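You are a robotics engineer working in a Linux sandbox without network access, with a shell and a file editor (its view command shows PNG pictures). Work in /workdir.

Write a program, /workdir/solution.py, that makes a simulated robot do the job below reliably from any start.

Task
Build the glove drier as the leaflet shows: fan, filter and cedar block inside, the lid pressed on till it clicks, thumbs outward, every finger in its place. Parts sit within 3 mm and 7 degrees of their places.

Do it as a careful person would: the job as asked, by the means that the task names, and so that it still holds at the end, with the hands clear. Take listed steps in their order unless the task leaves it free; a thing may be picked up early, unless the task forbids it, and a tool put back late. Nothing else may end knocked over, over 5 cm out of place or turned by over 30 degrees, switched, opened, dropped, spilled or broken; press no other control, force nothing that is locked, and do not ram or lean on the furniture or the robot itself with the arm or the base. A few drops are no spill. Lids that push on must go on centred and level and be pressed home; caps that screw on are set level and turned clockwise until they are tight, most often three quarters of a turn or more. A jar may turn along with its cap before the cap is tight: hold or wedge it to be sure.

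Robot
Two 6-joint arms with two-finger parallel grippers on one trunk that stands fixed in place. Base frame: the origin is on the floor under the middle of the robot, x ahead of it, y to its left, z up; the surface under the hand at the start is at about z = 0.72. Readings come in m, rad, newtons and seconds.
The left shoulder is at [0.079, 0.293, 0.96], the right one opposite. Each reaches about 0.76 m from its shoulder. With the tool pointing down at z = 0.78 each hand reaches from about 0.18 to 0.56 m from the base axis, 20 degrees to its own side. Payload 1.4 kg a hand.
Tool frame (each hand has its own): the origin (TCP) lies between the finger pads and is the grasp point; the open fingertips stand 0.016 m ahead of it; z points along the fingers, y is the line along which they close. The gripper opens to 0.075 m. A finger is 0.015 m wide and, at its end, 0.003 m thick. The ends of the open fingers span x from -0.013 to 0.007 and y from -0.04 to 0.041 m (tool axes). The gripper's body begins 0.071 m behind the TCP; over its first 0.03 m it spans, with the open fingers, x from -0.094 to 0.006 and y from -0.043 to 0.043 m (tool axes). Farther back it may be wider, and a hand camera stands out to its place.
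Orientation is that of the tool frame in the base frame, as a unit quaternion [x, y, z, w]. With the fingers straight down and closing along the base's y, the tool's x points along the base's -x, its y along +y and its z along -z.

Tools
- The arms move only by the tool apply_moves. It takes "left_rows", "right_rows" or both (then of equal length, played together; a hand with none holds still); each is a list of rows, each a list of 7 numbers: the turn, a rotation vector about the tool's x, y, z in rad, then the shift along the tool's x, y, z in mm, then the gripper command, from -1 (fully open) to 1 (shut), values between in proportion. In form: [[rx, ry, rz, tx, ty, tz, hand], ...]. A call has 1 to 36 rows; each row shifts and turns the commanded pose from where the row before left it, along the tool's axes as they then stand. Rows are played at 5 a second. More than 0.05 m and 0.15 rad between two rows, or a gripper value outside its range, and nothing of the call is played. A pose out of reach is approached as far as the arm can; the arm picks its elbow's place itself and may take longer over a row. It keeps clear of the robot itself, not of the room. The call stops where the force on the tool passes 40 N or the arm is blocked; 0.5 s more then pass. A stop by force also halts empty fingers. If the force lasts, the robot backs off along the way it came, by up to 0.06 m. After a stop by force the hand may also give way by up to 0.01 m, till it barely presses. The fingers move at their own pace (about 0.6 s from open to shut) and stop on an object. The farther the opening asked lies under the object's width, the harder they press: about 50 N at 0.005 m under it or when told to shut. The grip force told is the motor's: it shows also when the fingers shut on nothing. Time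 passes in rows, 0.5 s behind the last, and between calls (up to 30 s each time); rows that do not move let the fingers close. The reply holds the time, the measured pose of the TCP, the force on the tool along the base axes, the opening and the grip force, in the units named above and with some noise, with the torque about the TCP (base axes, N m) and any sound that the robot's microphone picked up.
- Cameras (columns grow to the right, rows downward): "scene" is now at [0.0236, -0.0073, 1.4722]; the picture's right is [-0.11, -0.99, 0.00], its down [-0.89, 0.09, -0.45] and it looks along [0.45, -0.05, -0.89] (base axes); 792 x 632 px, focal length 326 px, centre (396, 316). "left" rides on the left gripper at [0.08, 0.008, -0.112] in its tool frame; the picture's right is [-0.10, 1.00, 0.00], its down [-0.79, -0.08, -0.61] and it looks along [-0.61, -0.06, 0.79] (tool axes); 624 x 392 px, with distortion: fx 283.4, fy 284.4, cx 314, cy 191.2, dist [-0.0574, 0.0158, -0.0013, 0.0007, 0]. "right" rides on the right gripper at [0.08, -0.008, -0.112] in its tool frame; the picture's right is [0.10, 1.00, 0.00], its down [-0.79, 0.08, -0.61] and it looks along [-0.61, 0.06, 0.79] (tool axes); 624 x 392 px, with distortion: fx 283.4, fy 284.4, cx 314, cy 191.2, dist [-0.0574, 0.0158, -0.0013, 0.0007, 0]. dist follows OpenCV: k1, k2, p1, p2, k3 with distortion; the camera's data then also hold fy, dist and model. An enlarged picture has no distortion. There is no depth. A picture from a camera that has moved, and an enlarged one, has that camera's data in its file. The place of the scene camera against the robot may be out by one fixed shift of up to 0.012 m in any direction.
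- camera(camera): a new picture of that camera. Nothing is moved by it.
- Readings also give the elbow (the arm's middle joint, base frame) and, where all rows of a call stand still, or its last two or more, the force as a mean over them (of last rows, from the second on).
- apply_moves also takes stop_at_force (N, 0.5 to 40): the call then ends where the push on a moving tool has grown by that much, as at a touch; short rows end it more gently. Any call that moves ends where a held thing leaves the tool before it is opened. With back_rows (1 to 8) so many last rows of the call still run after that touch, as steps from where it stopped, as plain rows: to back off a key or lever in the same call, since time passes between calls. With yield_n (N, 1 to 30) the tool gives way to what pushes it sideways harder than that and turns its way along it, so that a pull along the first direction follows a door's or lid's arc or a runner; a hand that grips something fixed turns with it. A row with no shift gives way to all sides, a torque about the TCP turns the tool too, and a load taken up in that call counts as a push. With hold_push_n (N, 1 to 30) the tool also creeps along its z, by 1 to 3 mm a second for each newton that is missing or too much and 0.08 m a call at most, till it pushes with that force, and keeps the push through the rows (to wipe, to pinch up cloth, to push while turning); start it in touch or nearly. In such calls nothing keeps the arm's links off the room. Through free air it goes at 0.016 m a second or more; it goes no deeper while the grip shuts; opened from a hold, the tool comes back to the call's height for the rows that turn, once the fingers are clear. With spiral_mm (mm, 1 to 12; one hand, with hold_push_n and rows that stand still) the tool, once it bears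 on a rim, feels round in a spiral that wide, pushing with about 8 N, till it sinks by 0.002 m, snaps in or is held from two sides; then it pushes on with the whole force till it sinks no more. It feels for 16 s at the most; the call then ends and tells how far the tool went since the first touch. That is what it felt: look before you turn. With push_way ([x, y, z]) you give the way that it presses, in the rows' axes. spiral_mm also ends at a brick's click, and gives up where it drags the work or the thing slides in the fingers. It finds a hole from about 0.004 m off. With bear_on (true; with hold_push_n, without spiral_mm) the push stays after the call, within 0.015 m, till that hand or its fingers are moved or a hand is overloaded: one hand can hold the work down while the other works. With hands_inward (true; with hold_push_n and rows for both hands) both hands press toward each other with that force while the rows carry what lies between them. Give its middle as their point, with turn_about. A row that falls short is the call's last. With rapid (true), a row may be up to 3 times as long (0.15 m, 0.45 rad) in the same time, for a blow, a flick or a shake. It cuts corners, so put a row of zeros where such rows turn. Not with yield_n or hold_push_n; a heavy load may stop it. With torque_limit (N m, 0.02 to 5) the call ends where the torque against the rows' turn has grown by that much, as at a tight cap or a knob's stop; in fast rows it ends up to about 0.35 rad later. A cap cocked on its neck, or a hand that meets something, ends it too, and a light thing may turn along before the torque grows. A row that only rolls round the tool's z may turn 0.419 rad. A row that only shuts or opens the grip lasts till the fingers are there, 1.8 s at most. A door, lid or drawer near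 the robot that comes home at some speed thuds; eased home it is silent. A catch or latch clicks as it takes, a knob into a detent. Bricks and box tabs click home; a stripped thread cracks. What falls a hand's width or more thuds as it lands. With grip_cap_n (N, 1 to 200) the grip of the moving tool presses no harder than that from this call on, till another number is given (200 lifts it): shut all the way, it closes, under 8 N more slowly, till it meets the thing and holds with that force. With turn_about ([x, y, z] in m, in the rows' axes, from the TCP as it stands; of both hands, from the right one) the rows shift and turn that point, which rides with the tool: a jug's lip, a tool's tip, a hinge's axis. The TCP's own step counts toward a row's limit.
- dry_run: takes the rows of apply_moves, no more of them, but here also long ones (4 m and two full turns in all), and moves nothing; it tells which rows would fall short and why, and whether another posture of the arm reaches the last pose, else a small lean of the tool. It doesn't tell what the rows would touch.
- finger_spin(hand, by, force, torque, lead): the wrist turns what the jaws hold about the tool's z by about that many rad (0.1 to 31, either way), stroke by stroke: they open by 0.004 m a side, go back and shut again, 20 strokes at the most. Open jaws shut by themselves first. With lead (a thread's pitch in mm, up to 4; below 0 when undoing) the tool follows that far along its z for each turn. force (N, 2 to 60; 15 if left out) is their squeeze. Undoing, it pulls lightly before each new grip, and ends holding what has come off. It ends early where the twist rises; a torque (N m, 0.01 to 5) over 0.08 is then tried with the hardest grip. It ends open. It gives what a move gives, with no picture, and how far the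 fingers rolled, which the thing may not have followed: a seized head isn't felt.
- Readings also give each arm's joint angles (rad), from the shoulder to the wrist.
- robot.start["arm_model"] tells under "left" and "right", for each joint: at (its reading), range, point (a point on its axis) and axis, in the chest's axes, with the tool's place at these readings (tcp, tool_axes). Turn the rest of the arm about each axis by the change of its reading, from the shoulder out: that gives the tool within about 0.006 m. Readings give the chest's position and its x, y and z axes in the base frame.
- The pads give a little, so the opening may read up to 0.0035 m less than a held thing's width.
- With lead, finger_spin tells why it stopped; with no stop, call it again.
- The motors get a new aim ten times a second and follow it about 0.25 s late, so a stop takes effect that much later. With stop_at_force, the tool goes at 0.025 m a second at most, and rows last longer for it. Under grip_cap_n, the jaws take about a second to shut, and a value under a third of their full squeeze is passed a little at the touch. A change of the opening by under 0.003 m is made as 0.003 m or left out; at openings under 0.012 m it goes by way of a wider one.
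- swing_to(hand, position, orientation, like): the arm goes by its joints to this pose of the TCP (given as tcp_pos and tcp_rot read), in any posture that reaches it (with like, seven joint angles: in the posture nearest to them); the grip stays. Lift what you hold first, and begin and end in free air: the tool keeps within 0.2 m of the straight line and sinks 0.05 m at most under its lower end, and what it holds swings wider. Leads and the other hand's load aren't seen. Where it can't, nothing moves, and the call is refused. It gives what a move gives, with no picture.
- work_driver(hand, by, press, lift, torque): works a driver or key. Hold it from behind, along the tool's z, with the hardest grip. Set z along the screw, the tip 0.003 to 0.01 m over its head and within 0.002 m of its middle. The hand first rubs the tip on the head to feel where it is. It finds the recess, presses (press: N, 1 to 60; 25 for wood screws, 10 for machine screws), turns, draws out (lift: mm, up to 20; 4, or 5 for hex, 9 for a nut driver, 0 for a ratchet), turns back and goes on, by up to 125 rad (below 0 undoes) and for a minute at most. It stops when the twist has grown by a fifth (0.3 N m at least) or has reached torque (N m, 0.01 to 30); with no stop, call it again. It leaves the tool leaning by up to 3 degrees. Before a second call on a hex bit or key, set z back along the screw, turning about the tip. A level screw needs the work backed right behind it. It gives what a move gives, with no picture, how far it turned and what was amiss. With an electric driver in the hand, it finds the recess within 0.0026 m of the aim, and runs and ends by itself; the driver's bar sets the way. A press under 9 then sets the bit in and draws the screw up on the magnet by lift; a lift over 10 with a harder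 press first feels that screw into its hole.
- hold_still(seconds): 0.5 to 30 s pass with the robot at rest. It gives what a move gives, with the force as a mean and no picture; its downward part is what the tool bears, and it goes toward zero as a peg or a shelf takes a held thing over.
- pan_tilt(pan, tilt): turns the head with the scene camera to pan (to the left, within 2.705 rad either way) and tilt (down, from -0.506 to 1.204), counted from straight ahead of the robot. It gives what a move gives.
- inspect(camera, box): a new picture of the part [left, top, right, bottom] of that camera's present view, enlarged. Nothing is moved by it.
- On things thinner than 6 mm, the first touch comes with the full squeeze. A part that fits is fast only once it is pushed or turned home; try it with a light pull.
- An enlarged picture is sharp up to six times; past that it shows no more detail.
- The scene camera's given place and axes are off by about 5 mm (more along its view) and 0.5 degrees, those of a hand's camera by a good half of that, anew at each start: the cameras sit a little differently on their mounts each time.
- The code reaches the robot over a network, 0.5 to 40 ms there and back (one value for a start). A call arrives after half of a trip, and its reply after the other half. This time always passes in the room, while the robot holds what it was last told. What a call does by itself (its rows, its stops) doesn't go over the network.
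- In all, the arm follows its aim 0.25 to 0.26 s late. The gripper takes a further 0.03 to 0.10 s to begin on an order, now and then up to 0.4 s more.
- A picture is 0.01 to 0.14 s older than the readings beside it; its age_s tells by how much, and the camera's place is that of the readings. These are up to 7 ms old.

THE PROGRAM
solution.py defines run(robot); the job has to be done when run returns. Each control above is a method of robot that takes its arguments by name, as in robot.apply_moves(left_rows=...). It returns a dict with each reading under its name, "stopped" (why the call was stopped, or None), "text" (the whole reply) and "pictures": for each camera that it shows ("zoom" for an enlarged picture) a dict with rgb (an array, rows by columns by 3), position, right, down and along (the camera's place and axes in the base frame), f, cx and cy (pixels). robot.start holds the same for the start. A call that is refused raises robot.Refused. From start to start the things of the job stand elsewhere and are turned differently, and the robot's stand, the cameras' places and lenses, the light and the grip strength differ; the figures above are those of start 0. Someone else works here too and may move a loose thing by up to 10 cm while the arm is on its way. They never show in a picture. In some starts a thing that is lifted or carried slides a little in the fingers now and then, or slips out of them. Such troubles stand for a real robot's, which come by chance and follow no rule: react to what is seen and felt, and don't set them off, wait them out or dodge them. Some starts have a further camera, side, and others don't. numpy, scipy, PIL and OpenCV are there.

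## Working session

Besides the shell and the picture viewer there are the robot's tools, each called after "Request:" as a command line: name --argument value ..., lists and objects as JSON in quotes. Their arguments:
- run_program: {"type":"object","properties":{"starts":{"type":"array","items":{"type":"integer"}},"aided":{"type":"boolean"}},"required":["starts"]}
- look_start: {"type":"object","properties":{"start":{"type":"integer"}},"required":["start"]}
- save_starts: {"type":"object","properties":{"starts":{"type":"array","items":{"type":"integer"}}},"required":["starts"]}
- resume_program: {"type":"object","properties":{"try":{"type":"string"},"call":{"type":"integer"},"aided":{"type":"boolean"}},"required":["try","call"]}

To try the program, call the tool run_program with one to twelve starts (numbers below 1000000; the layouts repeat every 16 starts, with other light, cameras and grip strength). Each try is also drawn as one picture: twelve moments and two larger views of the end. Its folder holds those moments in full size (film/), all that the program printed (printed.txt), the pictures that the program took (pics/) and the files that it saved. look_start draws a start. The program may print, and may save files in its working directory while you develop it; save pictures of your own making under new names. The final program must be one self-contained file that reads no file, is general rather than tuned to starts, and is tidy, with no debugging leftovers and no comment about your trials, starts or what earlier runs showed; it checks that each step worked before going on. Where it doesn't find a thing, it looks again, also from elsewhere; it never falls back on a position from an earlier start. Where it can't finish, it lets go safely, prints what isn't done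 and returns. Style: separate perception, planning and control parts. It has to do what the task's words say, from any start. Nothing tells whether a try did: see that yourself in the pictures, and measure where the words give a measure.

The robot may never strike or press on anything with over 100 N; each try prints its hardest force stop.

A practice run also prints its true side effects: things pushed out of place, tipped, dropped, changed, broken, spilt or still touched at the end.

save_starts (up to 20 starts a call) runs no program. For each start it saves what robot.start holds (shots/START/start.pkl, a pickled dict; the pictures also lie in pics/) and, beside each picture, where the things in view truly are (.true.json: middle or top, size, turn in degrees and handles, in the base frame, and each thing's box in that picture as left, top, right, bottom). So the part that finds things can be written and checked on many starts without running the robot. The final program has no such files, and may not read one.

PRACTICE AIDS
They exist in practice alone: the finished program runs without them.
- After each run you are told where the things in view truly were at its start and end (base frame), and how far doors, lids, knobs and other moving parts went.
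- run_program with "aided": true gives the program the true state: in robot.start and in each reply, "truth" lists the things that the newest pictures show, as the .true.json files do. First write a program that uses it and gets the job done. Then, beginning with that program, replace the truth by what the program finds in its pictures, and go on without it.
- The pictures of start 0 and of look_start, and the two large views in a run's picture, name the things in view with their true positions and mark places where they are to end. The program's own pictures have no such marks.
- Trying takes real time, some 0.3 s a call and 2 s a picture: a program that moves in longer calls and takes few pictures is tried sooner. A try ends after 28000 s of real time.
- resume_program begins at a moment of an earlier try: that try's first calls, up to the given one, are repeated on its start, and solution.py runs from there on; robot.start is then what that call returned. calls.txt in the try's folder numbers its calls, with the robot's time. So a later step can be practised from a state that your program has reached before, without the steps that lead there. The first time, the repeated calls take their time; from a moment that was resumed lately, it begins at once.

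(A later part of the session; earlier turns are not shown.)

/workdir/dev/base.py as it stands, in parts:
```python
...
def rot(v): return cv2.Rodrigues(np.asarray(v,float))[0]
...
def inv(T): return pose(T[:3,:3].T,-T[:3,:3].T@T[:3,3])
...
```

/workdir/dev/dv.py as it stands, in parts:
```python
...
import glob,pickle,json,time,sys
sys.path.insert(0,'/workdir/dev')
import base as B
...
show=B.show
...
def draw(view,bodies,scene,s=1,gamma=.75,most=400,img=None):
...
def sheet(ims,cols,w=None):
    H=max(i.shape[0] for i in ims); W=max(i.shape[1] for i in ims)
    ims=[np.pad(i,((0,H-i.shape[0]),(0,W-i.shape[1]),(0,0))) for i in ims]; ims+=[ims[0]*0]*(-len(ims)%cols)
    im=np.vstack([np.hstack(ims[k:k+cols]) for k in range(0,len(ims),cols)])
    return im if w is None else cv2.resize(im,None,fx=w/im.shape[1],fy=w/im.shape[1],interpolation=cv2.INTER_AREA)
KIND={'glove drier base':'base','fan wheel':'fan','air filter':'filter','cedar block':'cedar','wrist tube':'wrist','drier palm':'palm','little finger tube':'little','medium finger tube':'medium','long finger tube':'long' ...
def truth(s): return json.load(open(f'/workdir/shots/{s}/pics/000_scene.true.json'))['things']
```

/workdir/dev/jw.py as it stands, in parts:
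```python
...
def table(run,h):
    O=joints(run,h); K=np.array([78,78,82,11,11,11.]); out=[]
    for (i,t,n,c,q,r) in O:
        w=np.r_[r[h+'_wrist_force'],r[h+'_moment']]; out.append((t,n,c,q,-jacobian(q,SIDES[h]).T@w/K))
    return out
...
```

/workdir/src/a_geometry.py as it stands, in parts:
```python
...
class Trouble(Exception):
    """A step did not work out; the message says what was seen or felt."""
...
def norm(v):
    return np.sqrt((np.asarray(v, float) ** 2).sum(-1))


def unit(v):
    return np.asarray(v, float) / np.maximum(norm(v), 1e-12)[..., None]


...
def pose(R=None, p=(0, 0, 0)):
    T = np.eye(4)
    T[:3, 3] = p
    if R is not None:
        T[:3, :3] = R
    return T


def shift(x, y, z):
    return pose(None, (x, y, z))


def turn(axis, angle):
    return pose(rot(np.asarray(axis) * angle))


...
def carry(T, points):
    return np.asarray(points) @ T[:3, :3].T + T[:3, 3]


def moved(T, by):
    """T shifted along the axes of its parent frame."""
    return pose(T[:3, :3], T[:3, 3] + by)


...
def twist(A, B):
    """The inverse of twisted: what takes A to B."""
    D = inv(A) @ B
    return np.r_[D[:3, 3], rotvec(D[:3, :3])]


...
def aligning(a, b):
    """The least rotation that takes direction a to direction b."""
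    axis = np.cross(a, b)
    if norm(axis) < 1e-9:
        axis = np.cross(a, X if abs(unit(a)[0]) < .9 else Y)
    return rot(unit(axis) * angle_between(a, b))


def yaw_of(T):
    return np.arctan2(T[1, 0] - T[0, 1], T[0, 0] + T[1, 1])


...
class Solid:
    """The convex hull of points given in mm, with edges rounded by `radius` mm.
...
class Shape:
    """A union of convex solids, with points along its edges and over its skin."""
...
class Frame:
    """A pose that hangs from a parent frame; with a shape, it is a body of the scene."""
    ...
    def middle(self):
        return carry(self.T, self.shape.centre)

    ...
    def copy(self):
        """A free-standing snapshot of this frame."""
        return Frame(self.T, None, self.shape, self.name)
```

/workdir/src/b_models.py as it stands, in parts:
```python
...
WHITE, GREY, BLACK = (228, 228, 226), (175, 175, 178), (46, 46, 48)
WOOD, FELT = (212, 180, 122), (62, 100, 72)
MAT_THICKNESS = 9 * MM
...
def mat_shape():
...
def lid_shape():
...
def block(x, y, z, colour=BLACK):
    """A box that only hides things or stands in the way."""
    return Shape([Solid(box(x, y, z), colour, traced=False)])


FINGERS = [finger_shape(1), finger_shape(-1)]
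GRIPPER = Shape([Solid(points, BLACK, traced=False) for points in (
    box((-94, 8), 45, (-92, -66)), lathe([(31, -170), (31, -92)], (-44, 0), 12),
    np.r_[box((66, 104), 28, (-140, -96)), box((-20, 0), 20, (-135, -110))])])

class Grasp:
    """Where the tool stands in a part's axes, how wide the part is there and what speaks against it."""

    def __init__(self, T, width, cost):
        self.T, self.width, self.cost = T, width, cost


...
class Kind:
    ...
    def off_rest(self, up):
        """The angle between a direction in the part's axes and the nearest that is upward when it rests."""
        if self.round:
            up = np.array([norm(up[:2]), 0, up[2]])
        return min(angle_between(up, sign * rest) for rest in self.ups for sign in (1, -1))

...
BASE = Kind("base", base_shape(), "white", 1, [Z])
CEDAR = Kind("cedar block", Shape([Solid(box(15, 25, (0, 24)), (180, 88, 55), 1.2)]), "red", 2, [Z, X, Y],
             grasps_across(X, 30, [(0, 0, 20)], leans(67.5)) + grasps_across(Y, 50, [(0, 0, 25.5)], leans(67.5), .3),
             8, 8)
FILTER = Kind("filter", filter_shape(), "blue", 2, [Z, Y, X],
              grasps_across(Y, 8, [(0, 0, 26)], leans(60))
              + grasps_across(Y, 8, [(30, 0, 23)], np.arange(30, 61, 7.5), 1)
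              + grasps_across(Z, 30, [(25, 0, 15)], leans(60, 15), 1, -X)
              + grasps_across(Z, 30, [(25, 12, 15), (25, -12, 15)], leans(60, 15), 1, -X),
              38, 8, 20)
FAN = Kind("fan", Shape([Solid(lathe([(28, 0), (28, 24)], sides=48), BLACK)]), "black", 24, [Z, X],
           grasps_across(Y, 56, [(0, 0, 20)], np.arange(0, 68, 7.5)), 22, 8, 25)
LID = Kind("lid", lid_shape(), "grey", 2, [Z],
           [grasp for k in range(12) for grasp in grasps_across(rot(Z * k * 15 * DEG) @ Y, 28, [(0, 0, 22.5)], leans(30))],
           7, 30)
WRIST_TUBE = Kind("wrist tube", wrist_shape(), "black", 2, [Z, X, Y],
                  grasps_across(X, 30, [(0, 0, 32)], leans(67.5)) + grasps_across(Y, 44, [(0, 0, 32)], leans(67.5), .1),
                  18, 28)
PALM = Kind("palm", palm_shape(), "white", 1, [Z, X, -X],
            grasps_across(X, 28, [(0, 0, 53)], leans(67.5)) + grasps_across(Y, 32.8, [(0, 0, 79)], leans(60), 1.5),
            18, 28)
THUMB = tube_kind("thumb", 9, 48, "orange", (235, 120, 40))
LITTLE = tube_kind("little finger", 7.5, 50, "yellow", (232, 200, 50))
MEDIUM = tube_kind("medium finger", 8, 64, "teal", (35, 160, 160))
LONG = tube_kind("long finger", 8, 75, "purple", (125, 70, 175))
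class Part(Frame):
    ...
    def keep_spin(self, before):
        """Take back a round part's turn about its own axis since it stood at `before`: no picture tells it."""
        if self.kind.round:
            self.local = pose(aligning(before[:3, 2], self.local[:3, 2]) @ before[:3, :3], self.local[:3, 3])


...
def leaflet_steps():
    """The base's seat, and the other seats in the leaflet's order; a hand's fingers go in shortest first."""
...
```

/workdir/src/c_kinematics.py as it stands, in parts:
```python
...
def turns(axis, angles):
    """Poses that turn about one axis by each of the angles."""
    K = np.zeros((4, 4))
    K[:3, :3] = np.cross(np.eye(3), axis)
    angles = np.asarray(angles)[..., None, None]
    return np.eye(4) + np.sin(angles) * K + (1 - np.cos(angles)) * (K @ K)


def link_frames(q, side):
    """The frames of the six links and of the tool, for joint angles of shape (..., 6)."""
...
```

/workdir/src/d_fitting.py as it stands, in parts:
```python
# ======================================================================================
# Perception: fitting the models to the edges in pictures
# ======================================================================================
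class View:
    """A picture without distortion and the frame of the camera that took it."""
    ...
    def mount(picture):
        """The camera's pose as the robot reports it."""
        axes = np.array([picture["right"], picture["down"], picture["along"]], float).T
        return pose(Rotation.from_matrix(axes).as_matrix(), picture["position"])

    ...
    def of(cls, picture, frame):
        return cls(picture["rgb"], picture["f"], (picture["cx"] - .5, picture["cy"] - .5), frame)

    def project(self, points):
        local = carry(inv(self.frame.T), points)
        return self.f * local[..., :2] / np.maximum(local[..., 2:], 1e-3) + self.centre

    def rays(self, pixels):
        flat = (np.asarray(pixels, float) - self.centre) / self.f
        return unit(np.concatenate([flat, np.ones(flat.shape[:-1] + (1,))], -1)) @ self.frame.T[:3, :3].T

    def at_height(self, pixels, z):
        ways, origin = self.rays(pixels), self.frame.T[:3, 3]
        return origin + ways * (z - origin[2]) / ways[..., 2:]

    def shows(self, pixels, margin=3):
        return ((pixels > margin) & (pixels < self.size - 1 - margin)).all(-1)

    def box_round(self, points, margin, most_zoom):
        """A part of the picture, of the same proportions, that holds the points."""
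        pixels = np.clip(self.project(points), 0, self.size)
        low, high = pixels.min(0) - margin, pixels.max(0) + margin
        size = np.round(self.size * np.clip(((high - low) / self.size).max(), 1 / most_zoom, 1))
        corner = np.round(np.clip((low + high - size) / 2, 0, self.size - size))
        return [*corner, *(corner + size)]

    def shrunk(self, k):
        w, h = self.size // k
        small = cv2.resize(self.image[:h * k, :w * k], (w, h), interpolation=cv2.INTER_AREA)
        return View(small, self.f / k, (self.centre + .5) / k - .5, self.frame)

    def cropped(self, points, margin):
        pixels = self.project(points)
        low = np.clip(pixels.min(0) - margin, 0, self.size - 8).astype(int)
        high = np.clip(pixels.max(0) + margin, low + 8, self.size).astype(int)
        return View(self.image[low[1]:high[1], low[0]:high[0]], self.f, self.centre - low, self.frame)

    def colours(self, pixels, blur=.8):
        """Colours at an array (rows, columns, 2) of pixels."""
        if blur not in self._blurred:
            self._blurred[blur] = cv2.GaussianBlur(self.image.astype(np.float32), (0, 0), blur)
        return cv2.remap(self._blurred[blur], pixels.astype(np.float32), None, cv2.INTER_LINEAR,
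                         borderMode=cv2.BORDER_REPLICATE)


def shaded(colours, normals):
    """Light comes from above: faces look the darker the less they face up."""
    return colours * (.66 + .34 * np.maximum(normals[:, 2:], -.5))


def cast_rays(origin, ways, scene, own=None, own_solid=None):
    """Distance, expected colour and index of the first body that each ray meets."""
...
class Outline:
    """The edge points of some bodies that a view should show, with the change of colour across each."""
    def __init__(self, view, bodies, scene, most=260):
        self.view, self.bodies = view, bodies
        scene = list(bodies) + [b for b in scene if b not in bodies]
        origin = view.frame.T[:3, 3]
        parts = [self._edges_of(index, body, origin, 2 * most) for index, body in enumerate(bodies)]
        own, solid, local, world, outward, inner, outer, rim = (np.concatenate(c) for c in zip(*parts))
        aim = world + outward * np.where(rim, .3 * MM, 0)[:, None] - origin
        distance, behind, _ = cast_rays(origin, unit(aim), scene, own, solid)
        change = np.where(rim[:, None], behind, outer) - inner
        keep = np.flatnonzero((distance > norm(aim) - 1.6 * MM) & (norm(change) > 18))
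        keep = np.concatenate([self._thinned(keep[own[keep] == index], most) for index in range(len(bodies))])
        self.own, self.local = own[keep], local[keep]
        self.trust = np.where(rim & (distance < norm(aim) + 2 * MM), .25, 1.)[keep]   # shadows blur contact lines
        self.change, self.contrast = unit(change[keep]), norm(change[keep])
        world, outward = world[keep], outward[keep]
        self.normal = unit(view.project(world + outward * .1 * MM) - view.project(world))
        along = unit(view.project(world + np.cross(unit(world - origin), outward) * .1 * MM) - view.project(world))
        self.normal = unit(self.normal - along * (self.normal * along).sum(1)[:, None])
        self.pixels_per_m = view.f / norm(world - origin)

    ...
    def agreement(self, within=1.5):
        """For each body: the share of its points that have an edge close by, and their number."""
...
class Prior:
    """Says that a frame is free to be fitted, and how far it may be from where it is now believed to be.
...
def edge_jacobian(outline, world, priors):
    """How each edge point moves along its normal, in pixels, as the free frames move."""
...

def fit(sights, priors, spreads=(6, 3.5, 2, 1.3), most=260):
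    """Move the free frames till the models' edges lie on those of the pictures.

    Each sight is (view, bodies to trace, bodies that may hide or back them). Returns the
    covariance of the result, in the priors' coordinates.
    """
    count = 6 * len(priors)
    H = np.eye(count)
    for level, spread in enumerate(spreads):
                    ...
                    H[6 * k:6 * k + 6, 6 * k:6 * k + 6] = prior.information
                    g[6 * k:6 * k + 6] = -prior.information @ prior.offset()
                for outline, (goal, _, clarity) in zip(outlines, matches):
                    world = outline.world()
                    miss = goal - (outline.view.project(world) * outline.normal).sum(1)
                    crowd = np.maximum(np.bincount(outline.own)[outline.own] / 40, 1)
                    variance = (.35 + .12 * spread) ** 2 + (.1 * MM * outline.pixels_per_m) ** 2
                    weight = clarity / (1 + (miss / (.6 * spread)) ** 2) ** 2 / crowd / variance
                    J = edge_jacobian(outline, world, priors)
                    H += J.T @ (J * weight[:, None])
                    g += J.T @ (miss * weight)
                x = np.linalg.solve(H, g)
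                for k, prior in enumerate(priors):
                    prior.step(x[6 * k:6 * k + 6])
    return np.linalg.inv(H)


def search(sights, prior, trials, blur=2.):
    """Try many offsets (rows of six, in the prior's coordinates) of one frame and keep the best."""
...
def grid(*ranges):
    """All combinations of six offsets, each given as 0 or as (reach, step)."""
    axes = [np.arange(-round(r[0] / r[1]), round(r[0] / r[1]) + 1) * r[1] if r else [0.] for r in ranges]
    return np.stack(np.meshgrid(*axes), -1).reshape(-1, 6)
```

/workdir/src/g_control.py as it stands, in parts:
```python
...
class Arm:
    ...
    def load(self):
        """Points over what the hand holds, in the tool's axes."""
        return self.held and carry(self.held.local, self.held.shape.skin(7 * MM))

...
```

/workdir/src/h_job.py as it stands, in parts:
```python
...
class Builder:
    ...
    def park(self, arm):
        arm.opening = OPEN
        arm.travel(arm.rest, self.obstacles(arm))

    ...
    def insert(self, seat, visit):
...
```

View /tmp/a.png

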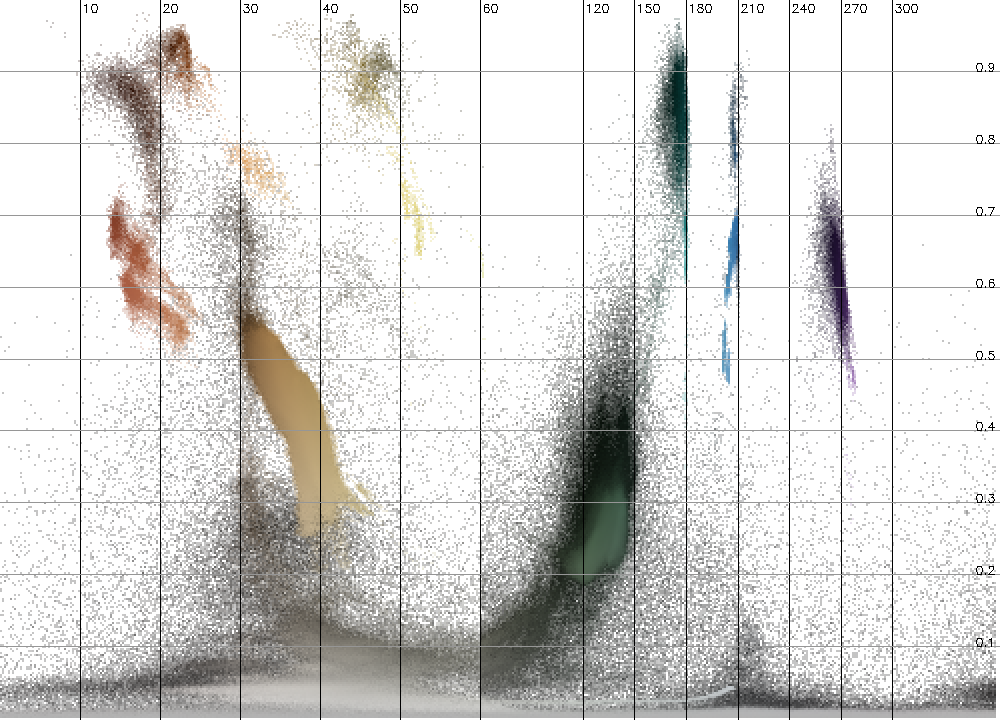

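```bash
cd /workdir
python3 - <<'E'
import re
p='/workdir/src/b_models.py'; s=open(p).read()
s=s.replace('WOOD, FELT = (212, 180, 122), (62, 100, 72)','WOOD, FELT = (192, 164, 117), (75, 99, 80)')
s=s.replace('"red", 2','"rust", 2').replace('48, "orange"','48, "rust"').replace('lid_shape(), "grey"','lid_shape(), "white"')
s=s.replace('''

class Grasp:''','''LIMBS = {1: block(45, 45, (0, 300)), 2: block((-45, 285), 45, (-20, 105)), 3: block(42, 42, (-110, 30))}
PLATE = Shape([Solid(box((-300, 150), 407, (885, 893)), (70, 70, 70))])


class Grasp:''')
open(p,'w').write(s)
p='/workdir/src/d_fitting.py'; s=open(p).read()
s=s.replace("self.own, self.local = own[keep], local[keep]","self.own, self.local, self.rim = own[keep], local[keep], rim[keep]")
s=s.replace('''                    J = edge_jacobian(outline, world, priors)
                    H += J.T @ (J * weight[:, None])
                    g += J.T @ (miss * weight)
''','''                    equations = normal_equations(outline, np.c_[edge_jacobian(outline, world, priors), miss], weight)
                    H += equations[:-1, :-1]
                    g += equations[:-1, -1]
''')
s=s.replace('''def fit(sights,''','''def normal_equations(outline, rows, weight):
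    """Sums of products of the rows, allowing for each body to look a little swollen or shrunk."""
    rims = (outline.own == np.arange(len(outline.bodies))[:, None]) * outline.rim * weight
    swell = .3 ** 2 + (.15 * MM * np.median(outline.pixels_per_m)) ** 2
    shared = rims @ rows
    return rows.T @ (rows * weight[:, None]) - shared.T @ (shared / (rims.sum(1) + 1 / swell)[:, None])


def fit(sights,''')
s=s.replace('''    def colours(self, pixels, blur=.8):''','''    def paint(self, mask, shape, T, value=1):
        """Fill the silhouette of a shape at a pose into a mask."""
        for solid in shape.bulk:
            local = carry(inv(self.frame.T) @ T, solid.corners)
            if local[:, 2].min() < .02:
                local = cut_at_depth(local, .02)
            if len(local):
                pixels = np.clip(self.f * local[:, :2] / local[:, 2:] + self.centre, -3e4, 3e4)
                outline = cv2.convexHull(pixels.astype(np.float32))
                cv2.fillConvexPoly(mask, np.round(outline * 8).astype(np.int32), value, cv2.LINE_4, 3)
        return mask

    def colours(self, pixels, blur=.8):''')
s=s.replace('''def shaded(''','''def cut_at_depth(points, depth):
    """Points whose hull is the part of the given points' hull that lies beyond a depth."""
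    far, near = points[points[:, 2] >= depth], points[points[:, 2] < depth]
    share = (far[:, None, 2:] - depth) / (far[:, None, 2:] - near[:, 2:])
    return np.vstack([far, (far[:, None] + share * (near - far[:, None])).reshape(-1, 3)])


def shaded(''')
open(p,'w').write(s)
E
cat > src/e1_world.py <<'E'
# ======================================================================================
# Perception: what is known of the table
# ======================================================================================

def corners_of(*bodies):
    return np.vstack([carry(body.T, body.shape.corners) for body in bodies])


class World:
    """Everything on and round the table, in the robot's base frame."""

    def __init__(self):
        self.mat = Frame(shift(.45, 0, .729), None, mat_shape(), "mat")
        self.table = Frame(None, self.mat, block((-272, 600), 596, (-40, -9), WOOD), "table")
        self.plate = Frame(None, None, PLATE, "the robot's plate")
        self.walls = [Frame(None, self.mat, block((-700, 700), (side * 598, side * 700), (-700, 900), GREY), "wall")
                      for side in (1, -1)]
        self.clutter, self.parts = [], []

    def bodies(self):
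        """What is known well enough to be drawn."""
        return [self.mat, self.table, self.plate] + self.walls + self.parts

    def all_of(self, kind):
        return [part for part in self.parts if part.kind is kind]

    def ground(self, points):
        """The height of the mat or the table under points."""
        local = carry(inv(self.mat.T), points)[..., :2]
        on_mat = ((local > self.mat.shape.low[:2]) & (local < self.mat.shape.high[:2])).all(-1)
        return self.mat.T[2, 3] - np.where(on_mat, 0, MAT_THICKNESS)

    def heights(self, part):
        """How far a part's corners are above the table or the mat, or the base's floor or the lid if it lies there."""
        corners = corners_of(part)
        floor = self.ground(corners)
        for kind, top in ((BASE, 8 * MM), (LID, 4 * MM)) if part.kind not in (BASE, LID) else ():
            for support in self.all_of(kind):
                if (np.abs(carry(inv(support.T), part.middle)[:2]) < support.shape.high[:2] - 4 * MM).all():
                    floor = np.maximum(floor, support.T[2, 3] + top)
        return corners[:, 2] - floor

    def put_down(self, part, eye):
        """Slide a part along the line of sight from `eye` till it rests on what is under it."""
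        way = part.middle - eye
        part.T = moved(part.T, way * (self.mat.T[2, 3] - MAT_THICKNESS - corners_of(part)[:, 2].min()) / way[2])
        for _ in range(3):
            part.T = moved(part.T, way * max(-self.heights(part).min(), 0) / way[2])

    def lies_flat(self, part):
        heights = self.heights(part)
        low = corners_of(part)[:, 2]
        return part.kind.off_rest(part.T[2, :3]) < 1.5 * DEG and abs(heights[low < low.min() + MM].min()) < 1.5 * MM

    def loose_prior(self, part, place=3 * MM, angle=4 * DEG):
        if self.lies_flat(part):
            return Prior(part, (place, place, .3 * MM), (.3 * DEG, .3 * DEG, angle))
        return Prior(part, (place, place, 1.5 * MM), angle)

    def in_work_area(self, point):
        x, y, _ = carry(inv(self.mat.T), point)
        return -.31 < x < .3 and abs(y) < .6


class Head:
    """The scene camera, turned once to look down on the table."""

    def __init__(self, robot):
        self.robot = robot
        robot.pan_tilt(pan=0., tilt=1.05)
        picture = robot.camera(camera="scene")["pictures"]["scene"]
        self.frame = Frame(View.mount(picture))
        self.whole = View.of(picture, self.frame)

    def _enlarged(self, box):
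        return View.of(self.robot.inspect(camera="scene", box=[int(v) for v in box])["pictures"]["zoom"], self.frame)

    def picture(self, points):
        """An enlarged picture that holds the points."""
        return self._enlarged(self.whole.box_round(points, 8, 6))

    def mosaic(self, zoom=3):
        """Enlarged pictures of all that the arms can reach, joined into one view."""
        pixels = self.whole.project(box((.13, .76), .66, (.72, .72)))
        tile, low, high = self.whole.size // zoom, pixels.min(0), pixels.max(0)
        counts = np.minimum(np.ceil((high - low) / tile), zoom).astype(int)
        first = np.clip((low + high - counts * tile) // 2, 0, self.whole.size - counts * tile)
        views = [self._enlarged([*(first + tile * at), *(first + tile * at + tile)]) for at in np.ndindex(*counts)]
        offsets = [np.round(views[0].centre - view.centre).astype(int) for view in views]
        image = np.zeros((*(offsets[-1] + views[-1].size)[::-1], 3), np.uint8)
        for (left, top), view in zip(offsets, views):
            image[top:top + view.size[1], left:left + view.size[0]] = view.image
        return View(image, views[0].f, views[0].centre, self.frame)


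def locate_mat(world, view):
    """Find the mat by its green felt, and correct the scene camera's place by it and by the robot's plate."""
    small = view.shrunk(3)
    red, green, blue = cv2.split(cv2.GaussianBlur(small.image.astype(np.float32), (0, 0), 1))
    felt = cv2.morphologyEx((green > 1.11 * np.maximum(red, blue) + 2).astype(np.uint8), cv2.MORPH_OPEN, np.ones((5, 5)))
    _, labels, stats, _ = cv2.connectedComponentsWithStats(felt)
    areas = np.r_[0, stats[1:, cv2.CC_STAT_AREA]]
    points = small.at_height(np.argwhere(areas[labels] > .15 * areas.max())[:, ::-1], world.mat.T[2, 3])[:, :2]
    if len(points) < 500:
        raise Trouble("the mat isn't in view")
    yaw = (cv2.minAreaRect(points.astype(np.float32))[2] * DEG + np.pi / 4) % (np.pi / 2) - np.pi / 4
    x, y = (points @ rot(Z * yaw)[:2, :2]).T
    far = world.mat.shape.solids[1].corners[:, 0].max()
    world.mat.T = turn(Z, yaw) @ shift(x.max() - far, (y.min() + y.max()) / 2, world.mat.T[2, 3])
    mat, camera = Prior(world.mat, (.02, .02, 0), (0, 0, 2 * DEG)), Prior(view.frame, 8 * MM, .5 * DEG)
    on_mat = [(small, [world.mat], world.bodies())]
    search(on_mat, mat, grid((.012, .002), (.012, .002), 0, 0, 0, (.02, .005)), 1.5)
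    fit(on_mat, [mat, camera], (4, 3, 2))
    fit([(small, [world.mat, world.plate], world.bodies())], [mat, camera], (9, 9, 5, 3), 500)
    fit([(view, [world.mat, world.plate], world.bodies())], [mat, camera], (5, 3, 2, 1.3), 500)
    if Outline(view, [world.mat], world.bodies()).agreement()[0][0] < .5:
        raise Trouble("the mat's edges aren't where its felt is")
E
cat > src/e2_survey.py <<'E'
# ======================================================================================
# Perception: finding parts by their colours and silhouettes
# ======================================================================================

def hue_masks(view, world):
    """For each hue of the job, the pixels that show it, after a white balance on the mat and the table."""
    pixels = np.stack(np.meshgrid(*[np.linspace(2, n - 3, 40) for n in view.size]), -1)
    _, expected, which = cast_rays(view.frame.T[:3, 3], view.rays(pixels).reshape(-1, 3), world.bodies())
    ratios = (expected / (view.colours(pixels).reshape(-1, 3) + 1))[(which == 0) | (which == 1)]
    gain = np.median(ratios, 0) if len(ratios) > 20 else np.ones(3)
    hue, sat, value = cv2.split(cv2.cvtColor((view.image * gain).astype(np.float32), cv2.COLOR_RGB2HSV))

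    def band(low, high, least_sat, least_value=22):
        return ((hue - low) % 360 < high - low) & (sat > least_sat) & (value > least_value)

    rules = {"rust": band(-10, 26, .47) | band(26, 38, .7, 100), "yellow": band(39, 64, .6, 45),
             "teal": band(160, 193, .5), "blue": band(193, 232, .35, 30), "purple": band(240, 300, .33),
             "ground": band(85, 160, .17, 30) | band(26, 58, .25, 45), "white": value > 85, "black": value <= 85}
    masks, taken = {}, np.zeros(hue.shape, bool)
    for name, rule in rules.items():
        masks[name], taken = rule & ~taken, rule | taken
    return masks


def opened(mask, size):
    kernel = cv2.getStructuringElement(cv2.MORPH_ELLIPSE, (size, size))
    return cv2.morphologyEx(mask.astype(np.uint8), cv2.MORPH_OPEN, kernel)


def attitudes(kind):
    """The ways in which a part of this kind can lie on level ground."""
    for up in kind.ups:
        order = len(kind.symmetries) if up[2] == 1 else 1
        for yaw in np.arange(0, 2 * np.pi / order - 1e-6, (5 if kind.shape.reach > .1 else 15) * DEG):
            yield rot(Z * yaw) @ aligning(up, Z)


class Survey:
    """The parts that one view shows. `hands` are the robot's own bodies, which may hide them."""

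    PIXEL = 1.6 * MM

    def __init__(self, world, view, hands):
        self.world, self.view, self.hands, self.eye = world, view, hands, view.frame.T[:3, 3]
        self.small = view.shrunk(max(round(view.f * self.PIXEL / (self.eye[2] - .72) / 1.15), 1))
        self.hues = hue_masks(self.small, world)
        self.behind = self._cover(world.walls + world.clutter, 3)
        self.hidden = self._cover([world.plate], 5) | self._cover(hands, 15)

    def _cover(self, bodies, grow):
        mask = np.zeros(self.small.image.shape[:2], np.uint8)
        for body in bodies:
            self.small.paint(mask, body.shape, body.T)
        return cv2.dilate(mask, np.ones((grow, grow))) > 0

    def outline_clutter(self):
        """Wall off the big things that stand behind the mat, strip by strip from their front edges."""
        world = self.world
        clutter = opened(~self.hues["ground"] & ~self.hidden & ~self.behind, int(70 * MM / self.PIXEL))
        points = self.small.at_height(np.argwhere(clutter)[:, ::-1], world.mat.T[2, 3] - MAT_THICKNESS)
        clutter = cv2.dilate(clutter, np.ones((25, 25))) & opened(~self.hues["ground"] & ~self.hidden, 17)
        points = self.small.at_height(np.argwhere(clutter)[:, ::-1], world.mat.T[2, 3] - MAT_THICKNESS)
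        x, y, _ = carry(inv(world.mat.T), points).T / MM
        solids = []
        for left in range(-600, 600, 40):
            behind = x[(y > left - 3) & (y < left + 43) & (x > 135)]
            front = np.min(behind, initial=330) - 3
            solids.append(Solid(np.r_[box((front, 600), (left, left + 40), (-9, -9)),
                                      box((front + 130, 600), (left, left + 40), (270, 270))], WHITE, traced=False))
        world.clutter = [Frame(None, world.mat, Shape(solids), "things at the back")]
        self.behind |= self._cover(world.clutter, 3)

    def _evidence(self, hue, ignoring=None):
        """A map: 1 where the hue is unaccounted for, -1 where the ground shows, about 0 where nothing can be told."""
        others = [part for part in self.world.parts if part is not ignoring]
        alike = self._cover([part for part in others if part.kind.hue == hue or hue in ("white", "black")], 5)
        evidence = np.where(self.hues["ground"], -1, np.where(self._cover(others, 3) | self.behind, 0, -.15))
        evidence[self.hues[hue] & ~self.behind] = 1
        evidence[self.hidden | alike & (evidence > 0)] = 0
        return evidence.astype(np.float32)

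    def _slide(self, kind, R, centre, evidence, reach):
        """The best score of a silhouette within `reach` pixels of where it is at `centre`, and its pose there."""
        T = pose(R, centre - R @ kind.shape.centre)
        pixels = self.small.project(carry(T, kind.shape.corners))
        low, high = np.floor(pixels.min(0)).astype(int), np.ceil(pixels.max(0)).astype(int) + 1
        stamp = np.zeros((high - low)[::-1], np.float32)
        View(stamp, self.small.f, self.small.centre - low, self.view.frame).paint(stamp, kind.shape, T)
        window = cv2.warpAffine(evidence, np.c_[np.eye(2), reach - low], tuple(high - low + 2 * reach), flags=cv2.INTER_NEAREST)
        scores = cv2.matchTemplate(window, stamp, cv2.TM_CCORR)
        _, best, _, at = cv2.minMaxLoc(scores)
        there = self.small.at_height(self.small.project(centre) + at - reach, centre[2])
        return best, R, there

    def _tilted(self, kind, guess, evidence):
        """A guess with its attitude improved by small turns."""
        for step in (10 * DEG, 10 * DEG, 10 * DEG, 5 * DEG, 5 * DEG):
            turned = [self._slide(kind, rot(axis * step) @ guess[1], guess[2], evidence, 5) for axis in (X, -X, Y, -Y, Z, -Z)]
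            guess = max([guess] + turned, key=lambda g: g[0])
        return guess

    def _sight(self, part):
        scene = [body for body in self.world.bodies() + self.hands if norm(body.middle - part.middle) < body.shape.reach + .2]
        return self.view.cropped(corners_of(part), 30), [part], scene

    def refine(self, part, level):
        """Fit a part to the edges; a level one stays level."""
        for spreads in ((4, 2.5), (2, 1.3)):
            self.world.put_down(part, self.eye)
            before = part.local
            fit([self._sight(part)], [Prior(part, (5 * MM, 5 * MM, .1 * MM), np.array([not level, not level, 1]) * 8 * DEG)], spreads, 150)
            part.keep_spin(before)

    def rate(self, part, evidence):
        """How well the part explains the picture, from 0 to 1, and how much of it is seen."""
        inside = self.small.paint(np.zeros(evidence.shape, np.uint8), part.shape, part.T)
        left, top, width, height = cv2.boundingRect(inside)
        window = np.s_[max(top - 6, 0):top + height + 6, max(left - 6, 0):left + width + 6]
        inside, evidence = inside[window], evidence[window]
        ring = cv2.dilate(inside, np.ones((9, 9))) > cv2.dilate(inside, np.ones((3, 3)))
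        core = evidence[cv2.erode(inside, np.ones((3, 3))) > 0]
        hits, misses = (core > 0).sum(), (core == -1).sum() + (evidence[ring] > 0).sum()
        share, _ = Outline(*self._sight(part), 150).agreement(1.3)[0]
        area = self.small.f ** 2 * silhouette_area(part, self.eye) / carry(inv(self.view.frame.T), part.middle)[2] ** 2
        return share * hits / max(hits + 2 * misses, 1), (core != 0).sum() / max(len(core), 1) * min(inside.sum() / area, 1)

    def _explain(self, kind, blob, evidence):
        """The best pose for a part of this kind on a blob of pixels, as (rating, part)."""
        low, high = blob.min(0), blob.max(0)
        centre = self.small.at_height((low + high) / 2, self.world.mat.T[2, 3] + .02)
        size = self.small.f * kind.shape.reach / norm(centre - self.eye)
        if len(blob) < size ** 2 * (.5 if kind.shape.reach > .1 else .04) or not self.world.in_work_area(centre):
            return 0, None
        reach = int(max((high - low).max() / 2 - size / 2, size * .7))
        guesses = sorted((self._slide(kind, R, centre, evidence, reach) for R in attitudes(kind)), key=lambda g: -g[0])
        guesses = [g for g in guesses[:6] if g[0] > max(.75 * guesses[0][0], 0)]
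        tilted = [self._tilted(kind, g, evidence) for g in guesses] if kind.shape.reach < .1 else []
        tilted = sorted(tilted, key=lambda g: -g[0])[:3]
        rated = [(0, None)]
        for level, (_, R, there) in [(True, g) for g in guesses] + [(False, g) for g in tilted]:
            part = Part(kind, pose(R, there - R @ kind.shape.centre))
            self.refine(part, level)
            rating, part.seen = self.rate(part, evidence)
            rated.append((rating - (0 if level else .06), part))
        return max(rated, key=lambda r: r[0])

    def find(self, wanted):
        """Add parts of the wanted kinds, one for each time that it is listed, to the world; best matches first."""
        wanted, known = list(wanted), {}
        for hue in dict.fromkeys(kind.hue for kind in wanted):
            while any(kind.hue == hue for kind in wanted):
                evidence = self._evidence(hue)
                joined = cv2.dilate(opened(evidence > 0, 3 if hue in ("white", "black") else 2), np.ones((5, 5)))
                count, labels = cv2.connectedComponents(joined)
                rated = [(0, None)]
                for blob in (cv2.findNonZero(((labels == k) & (evidence > 0)).astype(np.uint8)) for k in range(1, count)):
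                    for kind in {kind for kind in wanted if kind.hue == hue}:
                        key = kind, blob.tobytes()
                        if key not in known:
                            known[key] = self._explain(kind, blob[:, 0], evidence)
                        rated.append(known[key])
                rating, part = max(rated, key=lambda r: r[0])
                if rating < .4:
                    break
                part.rating = rating
                self.world.parts.append(part)
                wanted.remove(part.kind)
                known = {key: result for key, result in known.items() if result[1] is not part}
        return wanted


def silhouette_area(body, eye):
    way = unit(body.middle - eye)
    flat = (corners_of(body) @ aligning(Z, way))[:, :2]
    return cv2.contourArea(cv2.convexHull(flat.astype(np.float32))) * .8
E
git -C /workdir status >/dev/null 2>&1 || (cd /workdir && git init -q . && printf 'runs\nshots\nstart0\ndata\n__pycache__\n' > .gitignore); 
cat > dev/s1.py <<'E'
import sys; sys.path.insert(0,'/workdir/dev')
from dv import *
TK={'glove drier base':BASE,'fan wheel':FAN,'air filter':FILTER,'cedar block':CEDAR,'wrist tube':WRIST_TUBE,'drier palm':PALM,'little finger tube':LITTLE,'medium finger tube':MEDIUM,'long finger tube':LONG,'thumb tube':THUMB}
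ims=[]
for s in map(int,sys.argv[1:]):
    img,f,c,T,tr=pickle.load(open(f'/workdir/data/m{s}.pkl','rb')); v=View(img,f,c,Frame(T.copy())); w=World(); t=time.time(); tr=tr or truth(s%16)
    locate_mat(w,v); t1=time.time()
    hands=[]
    for side in (1,-1):
        q=np.array([.3*side,-.1,1.6,1.45,np.pi/2,.3*side] if s>16 else B.park('left' if side>0 else 'right')); F=link_frames(q,side)
        hands+=[Frame(F[k],None,sh) for k,sh in LIMBS.items()]+[Frame(F[6],None,GRIPPER)]+[Frame(F[6]@shift(0,k*.0375,0),None,sh) for k,sh in zip((1,-1),FINGERS)]
    sv=Survey(w,v,hands); sv.outline_clutter(); base,steps=leaflet_steps()
    left=sv.find([BASE]+[x.kind for x in steps]); t2=time.time()
    off=w.mat.T[:3,3]-[*np.round(np.array(tr[0]['centre'][:2])/[.01,.05])*[.01,.05],.729]
    print(s,'mat err',(off*1e3).round(1),round(yaw_of(w.mat.T)/DEG,2),'cam',(twist(T,v.frame.T)*1e3).round(),'t',round(t1-t,1),round(t2-t1,1),'missing',[k.name for k in left])
    out=[]
    for p in w.parts:
        c=[x for x in tr if TK[x['name']] is p.kind]; x=min(c,key=lambda x:norm(x['centre']-p.middle)) if c else None
        e=p.middle-off-x['centre'] if x else np.ones(3); tilt=np.arccos(p.T[2,2])/DEG
        if norm(e)>.04: e=None
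        ey=((yaw_of(p.T)/DEG-x['yaw']-(90 if p.kind in(BASE,FILTER) else -90)+180/p.kind.symmetries.shape[0])%(360/len(p.kind.symmetries))-180/len(p.kind.symmetries)) if e is not None and not p.kind.round and tilt<30 else 0
        if p.rating<.7 or p.seen<.7 or (e is not None and (norm(e)>.002 or abs(ey)>3 or abs(tilt-x.get('tilt',0))>3)): print('  ',p.name,round(p.rating,2),round(p.seen,2),p.middle.round(3),None if e is None else ((e*1e3).round(1),round(ey),round(tilt),x.get('tilt')))
    im=draw(v,w.parts+[w.mat,w.plate],w.bodies(),gamma=1,most=150)
    m=cv2.resize((sv.behind|sv.hidden).astype(np.uint8),tuple(v.size),interpolation=cv2.INTER_NEAREST); im[m>0]=im[m>0]*.7+(0,0,70)
    px=v.project(carry(w.mat.T,box((-.3,.26),.62,(0,0)))); lo=np.maximum(px.min(0),0).astype(int); hi=px.max(0).astype(int); ims.append(im[lo[1]:hi[1],lo[0]:hi[0]])
show(sheet(ims[:3],1))
E
git -C /workdir show HEAD:x 2>/dev/null; python3 dev/s1.py 13 0 3
```

```text
13 mat err [-4.5  0.7 -0. ] -0.02 cam [ 4.  9. -2. -3. -2. -3.] t 0.3 7.2 missing ['cedar block', 'filter', 'fan', 'wrist tube', 'palm', 'thumb', 'little finger', 'medium finger', 'long finger']
   wrist tube 0.64 1.0 [ 0.317 -0.222  0.758] (array([-0.3, -0.1,  0. ]), 0, 0, 0)
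   little finger 0.71 1.0 [0.567 0.17  0.746] (array([4.7, 0.6, 1.1]), 0, 15, 0)
0 mat err [-9.9  0.2 -0. ] -0.03 cam [-5. 15.  2. -3. -2.  4.] t 0.2 8.5 missing ['cedar block', 'filter', 'fan', 'wrist tube', 'thumb', 'long finger']
   palm 0.7 0.46 [ 0.382 -0.289  0.768] (array([-0. , -0.9, -0. ]), -1, 0, 0)
   thumb 0.83 0.42 [ 0.47  -0.295  0.753] None
   wrist tube 0.51 1.0 [0.236 0.253 0.76 ] (array([-2.5, -3.3,  2.4]), 0, 7, 0)
   little finger 0.64 0.98 [0.609 0.081 0.745] (array([ 3.7, -0.2, -0. ]), 0, 0, 0)
3 mat err [-10.5   0.9  -0. ] 0.01 cam [10. 11. -3.  2. -1.  2.] t 0.2 8.4 missing ['cedar block', 'filter', 'palm', 'palm', 'little finger', 'medium finger', 'long finger']
   thumb 0.94 0.11 [ 0.775 -0.275  0.738] None
   wrist tube 0.63 0.95 [ 0.439 -0.277  0.758] (array([-0.3,  0.4,  0. ]), 1, 0, 0)
   wrist tube 0.62 1.0 [0.355 0.202 0.758] (array([ 0.1, -0.3,  0. ]), 1, 0, 0)
   fan 0.43 0.28 [0.759 0.368 0.75 ] None
   medium finger 0.47 0.33 [0.616 0.072 0.752] (array([16.9,  2.4, -0. ]), 0, 0, 0)bash: git: command not found
```

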